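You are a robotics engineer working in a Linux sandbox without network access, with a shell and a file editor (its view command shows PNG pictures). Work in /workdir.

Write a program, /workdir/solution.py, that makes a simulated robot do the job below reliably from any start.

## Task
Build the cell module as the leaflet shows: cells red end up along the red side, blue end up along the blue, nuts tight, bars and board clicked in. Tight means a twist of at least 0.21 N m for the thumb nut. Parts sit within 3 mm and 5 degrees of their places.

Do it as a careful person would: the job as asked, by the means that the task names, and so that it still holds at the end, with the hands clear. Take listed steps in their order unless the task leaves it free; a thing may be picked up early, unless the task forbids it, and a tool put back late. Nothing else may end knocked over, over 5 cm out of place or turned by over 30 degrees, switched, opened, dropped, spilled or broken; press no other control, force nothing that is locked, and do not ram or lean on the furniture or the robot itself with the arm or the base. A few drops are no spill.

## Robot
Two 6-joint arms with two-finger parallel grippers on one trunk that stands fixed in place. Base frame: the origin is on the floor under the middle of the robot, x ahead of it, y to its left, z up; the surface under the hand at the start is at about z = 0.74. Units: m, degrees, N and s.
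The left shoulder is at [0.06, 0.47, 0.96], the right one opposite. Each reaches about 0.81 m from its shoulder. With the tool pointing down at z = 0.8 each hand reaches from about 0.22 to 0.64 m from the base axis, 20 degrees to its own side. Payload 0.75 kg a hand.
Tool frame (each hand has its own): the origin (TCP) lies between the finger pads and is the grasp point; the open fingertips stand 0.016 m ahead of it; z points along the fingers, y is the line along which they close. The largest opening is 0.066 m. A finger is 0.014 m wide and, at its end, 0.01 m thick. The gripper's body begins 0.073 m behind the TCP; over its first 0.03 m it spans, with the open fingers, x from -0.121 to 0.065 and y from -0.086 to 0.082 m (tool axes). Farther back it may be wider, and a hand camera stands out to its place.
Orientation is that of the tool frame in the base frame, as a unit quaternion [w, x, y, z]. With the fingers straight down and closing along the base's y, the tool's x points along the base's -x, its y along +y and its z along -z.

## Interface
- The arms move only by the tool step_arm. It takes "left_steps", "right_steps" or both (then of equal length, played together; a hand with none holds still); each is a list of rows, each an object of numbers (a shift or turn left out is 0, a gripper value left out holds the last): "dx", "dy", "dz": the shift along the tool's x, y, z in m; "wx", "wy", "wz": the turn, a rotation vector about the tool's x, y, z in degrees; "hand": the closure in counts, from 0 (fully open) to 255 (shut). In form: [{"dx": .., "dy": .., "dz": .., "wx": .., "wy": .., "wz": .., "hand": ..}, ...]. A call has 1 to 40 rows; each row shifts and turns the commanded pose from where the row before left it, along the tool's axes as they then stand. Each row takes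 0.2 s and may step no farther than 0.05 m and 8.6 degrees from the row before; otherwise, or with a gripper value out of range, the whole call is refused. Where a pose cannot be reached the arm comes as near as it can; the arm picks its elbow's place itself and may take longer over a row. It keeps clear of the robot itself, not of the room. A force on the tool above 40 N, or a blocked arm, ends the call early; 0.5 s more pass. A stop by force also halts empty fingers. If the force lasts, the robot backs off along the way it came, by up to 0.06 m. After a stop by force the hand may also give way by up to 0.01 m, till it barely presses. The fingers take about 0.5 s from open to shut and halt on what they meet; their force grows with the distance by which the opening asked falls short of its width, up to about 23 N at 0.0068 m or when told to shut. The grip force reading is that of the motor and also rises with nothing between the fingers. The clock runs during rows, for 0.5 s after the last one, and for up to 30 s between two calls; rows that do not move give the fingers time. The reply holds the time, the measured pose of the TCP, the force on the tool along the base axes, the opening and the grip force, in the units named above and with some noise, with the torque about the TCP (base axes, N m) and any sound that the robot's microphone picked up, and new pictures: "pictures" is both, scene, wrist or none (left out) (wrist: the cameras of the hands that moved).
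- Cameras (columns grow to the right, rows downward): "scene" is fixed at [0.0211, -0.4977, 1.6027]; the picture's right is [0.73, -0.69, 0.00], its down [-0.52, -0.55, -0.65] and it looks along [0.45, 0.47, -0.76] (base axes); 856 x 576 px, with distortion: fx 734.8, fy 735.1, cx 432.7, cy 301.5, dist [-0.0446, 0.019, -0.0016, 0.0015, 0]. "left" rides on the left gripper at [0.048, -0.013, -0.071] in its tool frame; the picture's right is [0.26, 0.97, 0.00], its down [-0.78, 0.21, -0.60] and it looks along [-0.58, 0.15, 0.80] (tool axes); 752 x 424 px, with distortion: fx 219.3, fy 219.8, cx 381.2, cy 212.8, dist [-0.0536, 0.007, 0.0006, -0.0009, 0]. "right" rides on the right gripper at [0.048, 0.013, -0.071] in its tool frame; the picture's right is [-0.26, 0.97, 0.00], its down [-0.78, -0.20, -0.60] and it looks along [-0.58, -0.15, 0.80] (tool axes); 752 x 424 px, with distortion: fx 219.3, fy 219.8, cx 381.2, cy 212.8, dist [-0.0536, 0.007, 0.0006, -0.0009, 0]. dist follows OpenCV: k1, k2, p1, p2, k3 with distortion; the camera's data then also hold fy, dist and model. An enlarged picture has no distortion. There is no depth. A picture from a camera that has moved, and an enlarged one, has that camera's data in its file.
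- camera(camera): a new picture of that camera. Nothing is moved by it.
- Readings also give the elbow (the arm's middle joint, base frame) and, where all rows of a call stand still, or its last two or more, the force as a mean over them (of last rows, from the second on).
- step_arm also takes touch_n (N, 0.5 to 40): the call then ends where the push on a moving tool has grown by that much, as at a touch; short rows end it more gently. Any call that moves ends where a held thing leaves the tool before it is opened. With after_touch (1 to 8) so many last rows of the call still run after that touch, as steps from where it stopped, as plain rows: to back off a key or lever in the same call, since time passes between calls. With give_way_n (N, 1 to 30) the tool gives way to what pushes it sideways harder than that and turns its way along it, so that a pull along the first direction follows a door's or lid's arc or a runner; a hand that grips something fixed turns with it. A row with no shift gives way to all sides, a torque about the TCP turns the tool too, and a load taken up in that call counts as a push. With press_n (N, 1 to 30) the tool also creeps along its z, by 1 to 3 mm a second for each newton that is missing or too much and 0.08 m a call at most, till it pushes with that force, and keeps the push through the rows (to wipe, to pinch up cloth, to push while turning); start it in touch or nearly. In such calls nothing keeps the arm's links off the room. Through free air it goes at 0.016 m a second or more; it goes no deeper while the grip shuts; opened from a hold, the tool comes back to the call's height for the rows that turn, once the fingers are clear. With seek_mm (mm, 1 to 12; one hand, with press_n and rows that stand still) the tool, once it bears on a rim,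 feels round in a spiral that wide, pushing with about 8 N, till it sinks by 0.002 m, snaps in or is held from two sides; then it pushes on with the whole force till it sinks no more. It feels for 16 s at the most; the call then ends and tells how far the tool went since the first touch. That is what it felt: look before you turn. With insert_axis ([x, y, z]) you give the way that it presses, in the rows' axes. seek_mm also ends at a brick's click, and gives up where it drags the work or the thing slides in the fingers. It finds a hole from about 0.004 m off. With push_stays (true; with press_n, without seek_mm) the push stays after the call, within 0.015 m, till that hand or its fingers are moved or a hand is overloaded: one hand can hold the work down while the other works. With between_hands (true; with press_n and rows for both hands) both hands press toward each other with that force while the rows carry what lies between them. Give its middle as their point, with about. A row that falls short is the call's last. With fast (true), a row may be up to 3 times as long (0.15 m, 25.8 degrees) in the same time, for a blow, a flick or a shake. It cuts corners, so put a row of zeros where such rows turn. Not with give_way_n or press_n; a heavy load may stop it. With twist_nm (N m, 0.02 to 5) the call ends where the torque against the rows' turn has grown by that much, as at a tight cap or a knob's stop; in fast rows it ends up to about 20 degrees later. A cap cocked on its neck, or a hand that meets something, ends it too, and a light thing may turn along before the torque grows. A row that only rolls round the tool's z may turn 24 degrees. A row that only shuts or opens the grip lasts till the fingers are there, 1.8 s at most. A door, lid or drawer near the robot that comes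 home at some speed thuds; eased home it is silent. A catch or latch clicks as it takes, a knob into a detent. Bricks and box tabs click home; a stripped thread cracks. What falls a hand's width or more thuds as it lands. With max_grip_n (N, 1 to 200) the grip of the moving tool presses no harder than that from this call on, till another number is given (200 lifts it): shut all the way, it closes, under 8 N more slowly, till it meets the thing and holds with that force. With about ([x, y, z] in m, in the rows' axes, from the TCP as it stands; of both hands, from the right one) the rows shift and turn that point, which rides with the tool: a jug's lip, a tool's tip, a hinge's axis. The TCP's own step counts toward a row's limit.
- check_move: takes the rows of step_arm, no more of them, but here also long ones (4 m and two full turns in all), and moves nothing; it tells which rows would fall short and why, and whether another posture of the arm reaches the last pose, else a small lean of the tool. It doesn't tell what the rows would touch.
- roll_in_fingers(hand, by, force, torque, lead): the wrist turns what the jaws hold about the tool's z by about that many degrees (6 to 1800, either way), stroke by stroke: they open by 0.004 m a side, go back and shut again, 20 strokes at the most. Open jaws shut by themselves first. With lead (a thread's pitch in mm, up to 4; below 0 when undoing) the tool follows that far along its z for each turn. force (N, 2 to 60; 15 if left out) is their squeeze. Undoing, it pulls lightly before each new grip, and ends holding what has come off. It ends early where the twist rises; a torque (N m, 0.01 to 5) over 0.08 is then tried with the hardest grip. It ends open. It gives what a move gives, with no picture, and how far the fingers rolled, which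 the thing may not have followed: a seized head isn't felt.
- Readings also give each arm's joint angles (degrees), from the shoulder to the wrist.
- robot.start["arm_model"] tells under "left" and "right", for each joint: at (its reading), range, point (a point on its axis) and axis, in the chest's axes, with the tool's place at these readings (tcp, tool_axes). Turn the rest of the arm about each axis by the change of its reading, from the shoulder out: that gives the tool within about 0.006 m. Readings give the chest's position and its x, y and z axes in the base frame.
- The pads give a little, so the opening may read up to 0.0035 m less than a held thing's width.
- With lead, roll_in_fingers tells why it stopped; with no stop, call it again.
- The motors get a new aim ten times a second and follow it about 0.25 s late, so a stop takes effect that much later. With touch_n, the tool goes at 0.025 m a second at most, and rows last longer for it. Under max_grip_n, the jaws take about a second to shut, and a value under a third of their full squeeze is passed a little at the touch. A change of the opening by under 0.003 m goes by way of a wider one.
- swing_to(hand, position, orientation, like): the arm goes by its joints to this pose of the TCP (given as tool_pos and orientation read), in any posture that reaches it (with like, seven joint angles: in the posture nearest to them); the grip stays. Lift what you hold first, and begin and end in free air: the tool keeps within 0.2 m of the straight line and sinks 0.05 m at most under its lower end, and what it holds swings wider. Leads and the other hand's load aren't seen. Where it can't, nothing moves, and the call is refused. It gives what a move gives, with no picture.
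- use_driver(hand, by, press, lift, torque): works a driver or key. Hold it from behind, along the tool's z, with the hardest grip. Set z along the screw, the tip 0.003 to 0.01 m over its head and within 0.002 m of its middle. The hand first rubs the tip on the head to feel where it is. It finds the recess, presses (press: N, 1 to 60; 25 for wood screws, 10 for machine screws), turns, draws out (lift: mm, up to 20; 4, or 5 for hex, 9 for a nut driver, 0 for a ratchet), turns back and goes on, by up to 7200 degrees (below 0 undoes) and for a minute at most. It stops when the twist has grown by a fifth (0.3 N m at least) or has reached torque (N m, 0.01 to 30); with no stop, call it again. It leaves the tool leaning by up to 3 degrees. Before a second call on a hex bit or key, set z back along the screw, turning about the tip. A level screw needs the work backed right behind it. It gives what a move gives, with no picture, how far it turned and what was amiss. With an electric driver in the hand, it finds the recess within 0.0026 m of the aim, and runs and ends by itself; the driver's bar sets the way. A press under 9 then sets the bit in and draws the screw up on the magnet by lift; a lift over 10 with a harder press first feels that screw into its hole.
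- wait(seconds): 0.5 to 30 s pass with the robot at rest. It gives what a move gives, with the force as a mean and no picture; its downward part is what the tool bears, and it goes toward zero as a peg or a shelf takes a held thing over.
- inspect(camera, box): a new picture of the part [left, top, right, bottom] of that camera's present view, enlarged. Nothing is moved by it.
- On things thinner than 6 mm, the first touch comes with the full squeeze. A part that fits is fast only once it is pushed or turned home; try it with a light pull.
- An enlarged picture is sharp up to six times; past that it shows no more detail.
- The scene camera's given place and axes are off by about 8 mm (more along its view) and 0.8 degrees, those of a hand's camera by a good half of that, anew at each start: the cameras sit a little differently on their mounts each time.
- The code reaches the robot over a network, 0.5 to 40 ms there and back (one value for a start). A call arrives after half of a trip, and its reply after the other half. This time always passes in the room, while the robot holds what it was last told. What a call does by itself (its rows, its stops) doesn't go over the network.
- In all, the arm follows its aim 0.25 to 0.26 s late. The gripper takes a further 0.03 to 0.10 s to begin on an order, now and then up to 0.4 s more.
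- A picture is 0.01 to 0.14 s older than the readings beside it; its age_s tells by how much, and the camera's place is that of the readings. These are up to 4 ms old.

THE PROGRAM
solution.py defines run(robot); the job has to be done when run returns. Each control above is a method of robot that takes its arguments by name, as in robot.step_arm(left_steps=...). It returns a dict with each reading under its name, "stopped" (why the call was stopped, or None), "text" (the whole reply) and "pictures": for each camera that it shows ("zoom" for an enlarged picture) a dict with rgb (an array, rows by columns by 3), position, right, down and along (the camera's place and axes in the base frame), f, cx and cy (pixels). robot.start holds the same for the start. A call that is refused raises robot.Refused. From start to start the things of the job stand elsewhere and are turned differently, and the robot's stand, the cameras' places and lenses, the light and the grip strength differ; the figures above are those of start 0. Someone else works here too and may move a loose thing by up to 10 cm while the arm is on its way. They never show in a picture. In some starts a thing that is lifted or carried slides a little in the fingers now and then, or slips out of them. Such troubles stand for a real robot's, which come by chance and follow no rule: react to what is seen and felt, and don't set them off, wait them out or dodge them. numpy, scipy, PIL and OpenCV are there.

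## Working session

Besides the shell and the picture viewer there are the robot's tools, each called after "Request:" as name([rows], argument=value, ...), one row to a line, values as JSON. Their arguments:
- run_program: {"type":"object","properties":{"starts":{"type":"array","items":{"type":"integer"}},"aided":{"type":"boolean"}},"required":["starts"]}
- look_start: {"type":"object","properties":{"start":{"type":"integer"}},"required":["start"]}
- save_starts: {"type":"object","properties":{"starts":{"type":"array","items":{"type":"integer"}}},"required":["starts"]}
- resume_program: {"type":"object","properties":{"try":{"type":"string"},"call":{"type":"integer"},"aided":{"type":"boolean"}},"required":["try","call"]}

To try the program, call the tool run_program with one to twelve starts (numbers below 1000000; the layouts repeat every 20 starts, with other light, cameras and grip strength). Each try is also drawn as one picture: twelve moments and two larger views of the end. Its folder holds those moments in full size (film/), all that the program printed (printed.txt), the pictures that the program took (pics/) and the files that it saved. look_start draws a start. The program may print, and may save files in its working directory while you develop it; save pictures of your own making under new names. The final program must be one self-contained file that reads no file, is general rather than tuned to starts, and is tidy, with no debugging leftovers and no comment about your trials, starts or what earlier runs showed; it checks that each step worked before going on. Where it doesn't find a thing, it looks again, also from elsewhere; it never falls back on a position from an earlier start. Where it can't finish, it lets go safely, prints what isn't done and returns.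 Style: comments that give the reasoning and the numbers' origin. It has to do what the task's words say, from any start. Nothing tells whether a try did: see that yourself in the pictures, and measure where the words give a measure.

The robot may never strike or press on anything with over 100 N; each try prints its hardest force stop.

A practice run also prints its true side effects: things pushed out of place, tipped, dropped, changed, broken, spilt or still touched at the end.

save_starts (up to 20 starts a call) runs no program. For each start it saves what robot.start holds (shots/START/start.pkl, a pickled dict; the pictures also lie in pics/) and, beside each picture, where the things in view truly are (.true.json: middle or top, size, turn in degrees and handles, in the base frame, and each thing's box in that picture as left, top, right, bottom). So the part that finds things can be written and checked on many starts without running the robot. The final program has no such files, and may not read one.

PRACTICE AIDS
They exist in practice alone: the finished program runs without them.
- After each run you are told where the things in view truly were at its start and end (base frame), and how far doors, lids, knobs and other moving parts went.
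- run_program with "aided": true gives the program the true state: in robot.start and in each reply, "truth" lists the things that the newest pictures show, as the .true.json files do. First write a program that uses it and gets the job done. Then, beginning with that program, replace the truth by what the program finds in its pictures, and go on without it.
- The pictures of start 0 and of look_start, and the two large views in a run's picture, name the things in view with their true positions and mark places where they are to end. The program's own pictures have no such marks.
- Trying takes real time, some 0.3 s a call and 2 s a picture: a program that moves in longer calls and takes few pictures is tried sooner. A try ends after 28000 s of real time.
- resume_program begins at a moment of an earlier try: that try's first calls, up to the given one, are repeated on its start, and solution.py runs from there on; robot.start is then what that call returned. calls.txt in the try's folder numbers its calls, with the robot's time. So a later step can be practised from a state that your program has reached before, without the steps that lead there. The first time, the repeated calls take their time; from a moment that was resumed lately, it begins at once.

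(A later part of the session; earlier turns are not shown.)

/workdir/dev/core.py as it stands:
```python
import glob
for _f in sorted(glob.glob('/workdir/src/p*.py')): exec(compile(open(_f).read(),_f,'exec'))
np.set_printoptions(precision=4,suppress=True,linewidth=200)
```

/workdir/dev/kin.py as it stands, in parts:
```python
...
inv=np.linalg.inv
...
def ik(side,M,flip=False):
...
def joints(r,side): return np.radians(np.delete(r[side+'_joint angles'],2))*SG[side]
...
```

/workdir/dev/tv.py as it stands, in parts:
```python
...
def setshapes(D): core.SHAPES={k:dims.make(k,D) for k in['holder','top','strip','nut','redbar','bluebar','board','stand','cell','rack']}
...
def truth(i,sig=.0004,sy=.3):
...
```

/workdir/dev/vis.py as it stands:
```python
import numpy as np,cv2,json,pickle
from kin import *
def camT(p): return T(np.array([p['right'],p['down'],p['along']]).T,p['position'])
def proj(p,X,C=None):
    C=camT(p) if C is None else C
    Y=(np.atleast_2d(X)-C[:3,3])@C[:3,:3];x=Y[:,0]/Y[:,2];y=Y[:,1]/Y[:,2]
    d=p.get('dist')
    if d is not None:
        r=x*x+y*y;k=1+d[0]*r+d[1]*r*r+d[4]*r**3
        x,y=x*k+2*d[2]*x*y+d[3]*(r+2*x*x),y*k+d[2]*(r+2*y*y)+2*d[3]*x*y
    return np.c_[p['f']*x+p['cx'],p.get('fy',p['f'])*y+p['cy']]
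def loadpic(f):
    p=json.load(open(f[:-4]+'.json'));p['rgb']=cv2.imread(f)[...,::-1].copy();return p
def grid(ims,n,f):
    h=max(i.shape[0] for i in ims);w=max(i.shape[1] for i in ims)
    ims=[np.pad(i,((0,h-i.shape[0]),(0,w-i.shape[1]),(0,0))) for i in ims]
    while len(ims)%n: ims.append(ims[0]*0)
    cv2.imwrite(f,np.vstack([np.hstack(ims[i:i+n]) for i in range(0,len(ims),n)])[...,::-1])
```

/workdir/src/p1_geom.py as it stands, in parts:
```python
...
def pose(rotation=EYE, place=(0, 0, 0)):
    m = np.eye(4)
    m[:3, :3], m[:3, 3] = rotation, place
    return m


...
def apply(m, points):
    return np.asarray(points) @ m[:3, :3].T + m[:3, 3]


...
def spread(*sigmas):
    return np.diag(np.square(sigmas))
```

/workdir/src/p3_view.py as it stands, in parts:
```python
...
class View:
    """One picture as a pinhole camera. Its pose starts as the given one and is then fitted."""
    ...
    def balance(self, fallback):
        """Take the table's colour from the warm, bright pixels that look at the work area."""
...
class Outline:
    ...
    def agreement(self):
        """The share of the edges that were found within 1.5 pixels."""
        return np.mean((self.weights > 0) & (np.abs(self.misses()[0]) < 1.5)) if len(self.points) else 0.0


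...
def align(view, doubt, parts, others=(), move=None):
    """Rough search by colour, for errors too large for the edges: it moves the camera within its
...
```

```bash
cd /workdir
cat > dev/t7.py <<'E'
from tv import *
D=pickle.load(open('dev/D.pkl','rb'));D['top']['pz0']=8;setshapes(D)
out={};ims=[]
for i in(1,4,9,12):
    L=pickle.load(open(f'runs/005_start{i}/log.pkl','rb'))
    v=View(L[0]['pic']);v.balance(v.wood);P=truth(i);d=spread(.012,.012,.012,.015,.015,.015)
    align(v,d,P);o,c,_=fit(v,d,P);print(i,np.mean([x.agreement() for x in o]),gap(v.pose,v.given))
    out[i]=v;ims.append(v.rgb)
pickle.dump({i:(v.pose,v.f,v.centre,v.rgb) for i,v in out.items()},open('dev/sc.pkl','wb'))
grid(ims,2,'v/a.png')
E
python3 dev/t7.py
```

```text
1 0.42344496532465603 [-0.0043  0.005  -0.0218 -0.0055 -0.017  -0.002 ]
4 0.5918678969450012 [-0.0015  0.0017  0.0034  0.0014  0.0081  0.0047]
9 0.3682308683083566 [ 0.0022 -0.0048  0.0002 -0.0078  0.0023 -0.0079]
12 0.8742022506809165 [-0.0009  0.0163  0.0019  0.008   0.0023  0.0005]
```

View /workdir/v/a.png

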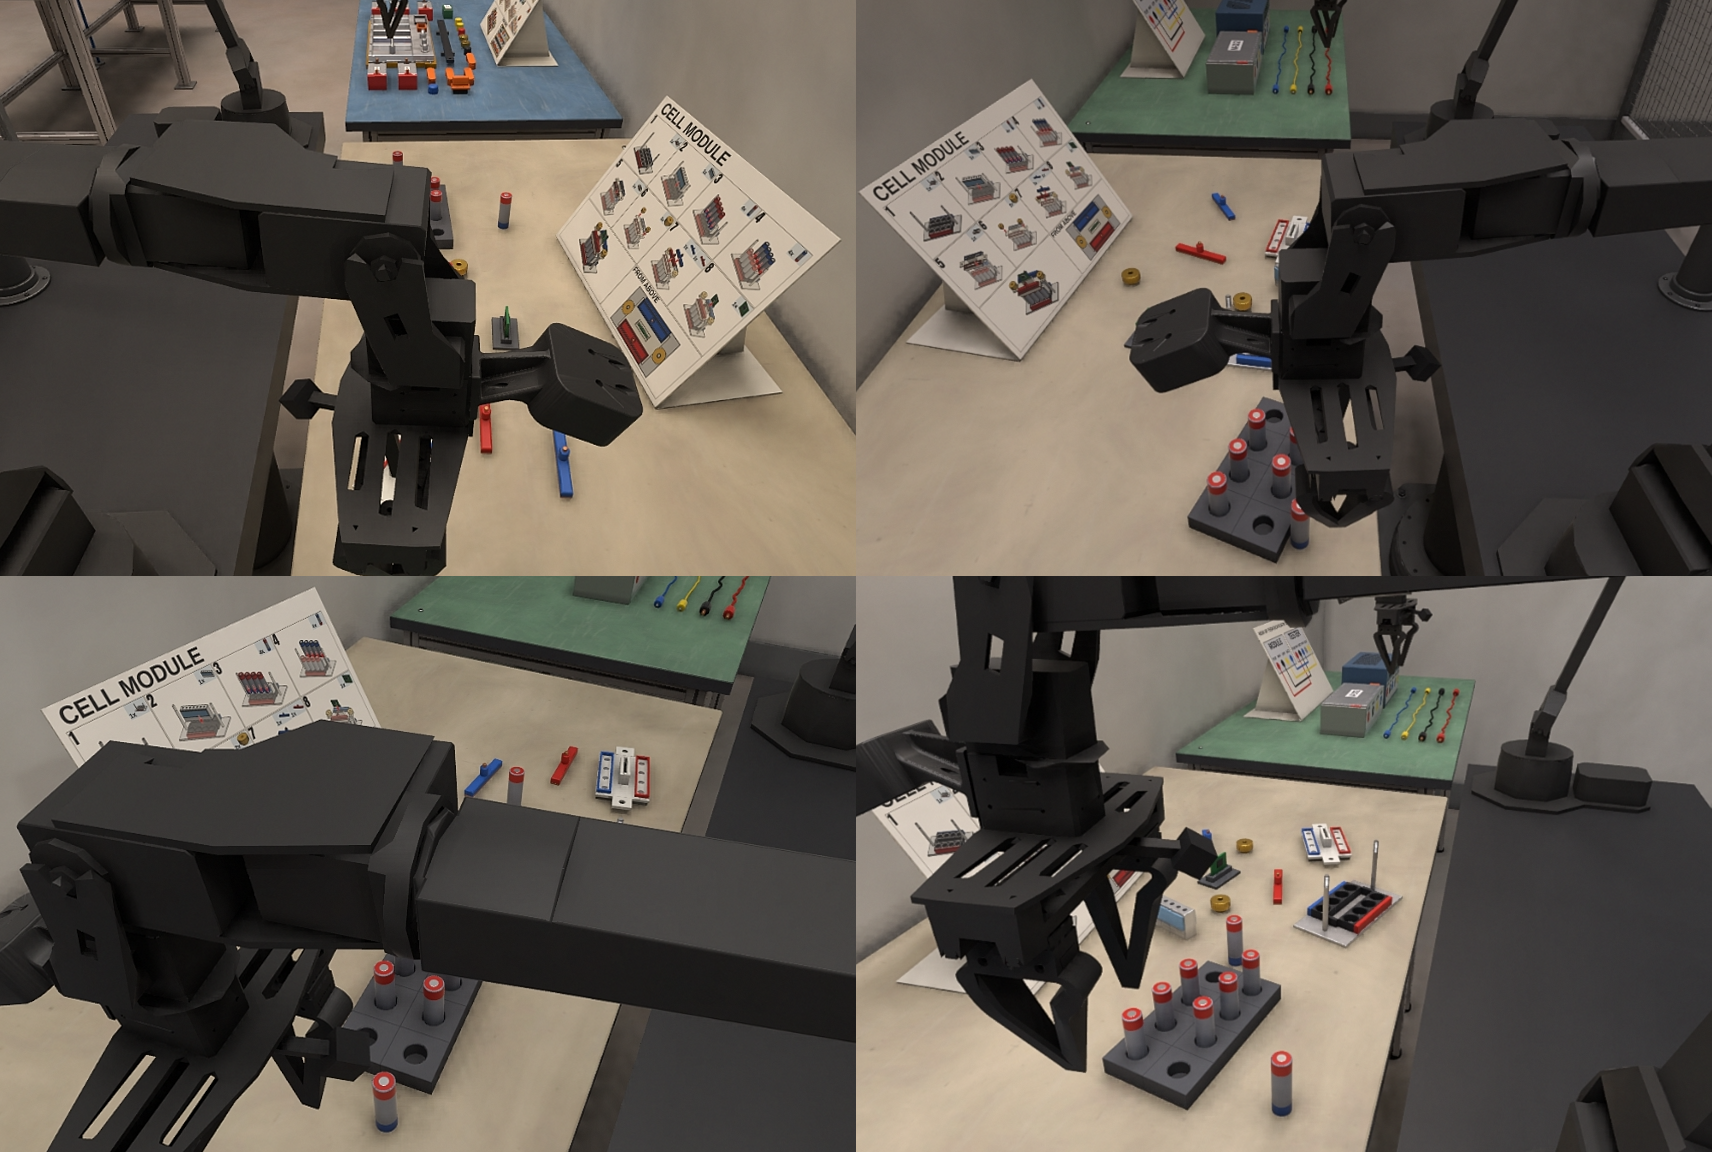

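```bash
cd /workdir; cat > dev/t8.py <<'E'
from tv import *
from scipy.optimize import least_squares
S=pickle.load(open('dev/sc.pkl','rb'))
C={1:[(557,236),(657,407),(841,237),(668,96)],4:[(165,358),(276,216),(175,79),(3,192)]}
ims=[]
for i,c in C.items():
    P,f,cc,rgb=S[i]
    def pr(X): l=(X-P[:3,3])@P[:3,:3];return cc+f*l[...,:2]/l[...,2:]
    def M(x): return pose(rz(x[2])@ry(x[3]),[x[0],x[1],.742])
    def cor(x): return apply(M(x),[(0,x[4]/2,0),(0,-x[4]/2,0),(0,-x[4]/2,x[5]),(0,x[4]/2,x[5])])
    s=least_squares(lambda x:(pr(cor(x))-c).ravel(),[.7,0,0,.5,.4,.3]);x=s.x;print(i,x[:2],x[2:4]/DEG,x[4:],s.fun)
    y,z=np.meshgrid(np.arange(.25,-.25,-.0007),np.arange(.33,-.02,-.0007));u=pr(apply(M(x),np.stack([0*y,y,z],-1))).astype('f4')
    im=cv2.remap(rgb,u,None,cv2.INTER_CUBIC)
    for k in np.arange(-.2,.21,.05): cv2.line(im,(int((.25-k)/.0007),0),(int((.25-k)/.0007),12),(0,255,0))
    ims.append(im)
grid(ims,2,'v/a.png')
E
python3 dev/t8.py
```

```text
1 [0.6578 0.0222] [ 6.1883 29.4237] [0.4172 0.301 ] [ 0.2284  0.4346 -0.1991 -0.4426  0.2206  0.3622 -0.2831 -0.3775]
4 [ 0.7388 -0.1111] [-9.2139 30.341 ] [0.4198 0.3008] [-0.2916  0.3289  0.3476 -0.3132 -0.3754  0.2025  0.2959 -0.2261]
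```

View /workdir/v/a.png

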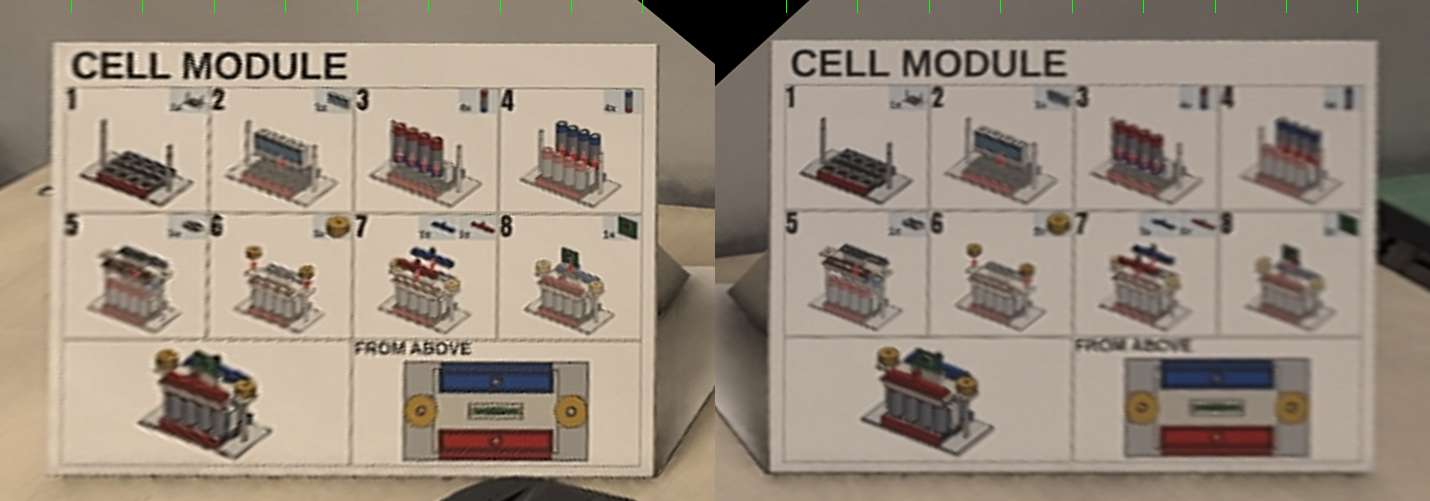

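```bash
cd /workdir; mkdir -p old && cp -r src old/src1 && cp -r dev old/dev1
python3 - <<'E'
import pickle,numpy as np
L=pickle.load(open('runs/005_start1/log.pkl','rb'))
for e in L[1:3]+L[5:6]: print({k:v for k,v in e['pic'].items() if k!='rgb'},e['pic']['rgb'].shape)
s=pickle.load(open('shots/3/start.pkl','rb'));print(s.keys());print(s['arm_model']['left']);print({k:v for k,v in s['pictures']['left'].items() if k!='rgb'})
import sys;sys.path.insert(0,'dev')
from vis import *
for i in (0,3,7,11):
    s=pickle.load(open(f'shots/{i}/start.pkl','rb'))
    for sd in('left','right'):
        X=inv(pose(s,sd))@camT(s['pictures'][sd]);print(X[:3].ravel(),s['pictures'][sd]['f'],s['chest position'],(ik(sd,pose(s,sd))-joints(s,sd))*57.3)
E
```

```text
{'position': array([0.2854, 0.483 , 1.1182]), 'right': array([-0.3645,  0.9311, -0.013 ]), 'down': array([0.7511, 0.3022, 0.5869]), 'along': array([ 0.5504,  0.2042, -0.8096]), 'f': 409.2, 'cx': 377.3, 'cy': 242.4, 'age_s': 0.046} (421, 752, 3)
{'position': array([0.2853, 0.4829, 1.1182]), 'right': array([-0.3644,  0.9311, -0.014 ]), 'down': array([0.7511, 0.3028, 0.5865]), 'along': array([ 0.5504,  0.2033, -0.8098]), 'f': 409.2, 'cx': 377.3, 'cy': 242.4, 'age_s': 0.02} (421, 752, 3)
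{'position': array([0.4628, 0.0598, 1.0379]), 'right': array([0.9213, 0.3812, 0.0772]), 'down': array([ 0.1079, -0.441 ,  0.891 ]), 'along': array([ 0.3736, -0.8126, -0.4474]), 'f': 219.3, 'cx': 381.2, 'cy': 212.8, 'fy': 219.8, 'dist': array([-0.0536,  0.007 ,  0.0006, -0.0009,  0.    ]), 'model': 'radial', 'age_s': 0.038} (424, 752, 3)
dict_keys(['stopped', 'text', 'clock', 'left_tool_pos', 'left_orientation', 'left_ft_force', 'left_ft_torque', 'left_grip_width', 'left_finger_force', 'left_joint angles', 'left_elbow', 'right_tool_pos', 'right_orientation', 'right_ft_force', 'right_ft_torque', 'right_grip_width', 'right_finger_force', 'right_joint angles', 'right_elbow', 'chest position', 'chest axes', 'pictures', 'arm_model'])
{'at': [53.72, 24.8, 0.0, 69.27, 0.07, 86.85, 53.47], 'range': [[-175.0, 175.0], [-104.0, 70.0], [0.0, 0.0], [2.0, 178.0], [-175.0, 175.0], [-105.0, 126.0], [-175.0, 175.0]], 'point': [[0.06, 0.47, -0.0481], [0.06, 0.47, 0.0], [0.06, 0.47, 0.0], [0.1665, 0.325, 0.2473], [0.2845, 0.1642, 0.2331], [0.3436, 0.0838, 0.226], [0.3425, 0.085, 0.1213]], 'axis': [[0.0, 0.0, -1.0], [0.8061, 0.5918, 0.0], [0.0, 0.0, 0.0], [0.8061, 0.5918, 0.0], [-0.5903, 0.804, 0.0711], [0.806, 0.5919, -0.0013], [0.0106, -0.0122, 0.9999]], 'slides': [False, False, False, False, False, False, False], 'tcp': [0.3415, 0.0862, 0.0263], 'tool_axes': [[-0.9999, 0.0034, 0.0098], [0.0035, 0.9999, 0.0122], [-0.0098, 0.0122, -0.9999]]}
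{'position': array([0.2939, 0.0737, 1.0577]), 'right': array([-0.2541,  0.9671,  0.0139]), 'down': array([0.7824, 0.1971, 0.5909]), 'along': array([ 0.5687,  0.1611, -0.8067]), 'f': 219.3, 'cx': 381.2, 'cy': 212.8, 'fy': 219.8, 'dist': array([-0.0536,  0.007 ,  0.0006, -0.0009,  0.    ]), 'model': 'radial', 'age_s': 0.042}
[ 0.2575 -0.7749 -0.5772  0.0478  0.9663  0.2058  0.1549 -0.0122 -0.0012 -0.5976  0.8018 -0.0712] 219.3 [-0.0002, 0.0, 0.9601] [-0.0132 -0.0804  0.0947  0.0137 -0.1807  0.0189]
[-0.2549 -0.7754 -0.5778  0.0477  0.9669 -0.2047 -0.1517  0.0136 -0.0006 -0.5975  0.8019 -0.0701] 219.3 [-0.0002, 0.0, 0.9601] [-0.0091 -0.0804  0.0298 -0.0698 -0.066   0.049 ]
[ 0.258  -0.7757 -0.5761  0.0483  0.9662  0.2073  0.1537 -0.0118  0.0003 -0.5963  0.8029 -0.071 ] 219.3 [-0.0, -0.0, 0.96] [-0.0193 -0.0126 -0.0123  0.0467  0.0183  0.0133]
[-0.2546 -0.777  -0.5757  0.0479  0.9671 -0.2041 -0.1522  0.0138  0.0008 -0.5955  0.8034 -0.07  ] 219.3 [-0.0, -0.0, 0.96] [ 0.0399 -0.0423  0.0019 -0.0822 -0.0126  0.09  ]
[ 0.2582 -0.774  -0.5782  0.0481  0.9661  0.2067  0.1546 -0.0114 -0.0002 -0.5985  0.8011 -0.0712] 219.3 [-0.0001, -0.0002, 0.9599] [-0.0096  0.0414 -0.0945  0.084   0.0309  0.0354]
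[-0.2551 -0.7749 -0.5781  0.0477  0.9669 -0.2055 -0.1515  0.0139 -0.0014 -0.5976  0.8018 -0.0701] 219.3 [-0.0001, -0.0002, 0.9599] [ 0.0197 -0.0726  0.051  -0.0552 -0.07    0.0945]
[ 0.2569 -0.7749 -0.5775  0.0487  0.9664  0.207   0.1523 -0.0117  0.0015 -0.5973  0.8021 -0.0711] 219.3 [-0.0001, 0.0, 0.9602] [-0.0247 -0.0203 -0.0118  0.139   0.0015 -0.0721]
[-0.255  -0.7751 -0.5782  0.048   0.9669 -0.2031 -0.1543  0.0138  0.0022 -0.5984  0.8012 -0.0702] 219.3 [-0.0001, 0.0, 0.9602] [ 0.0306 -0.0347  0.1341  0.034  -0.1665  0.0014]
```

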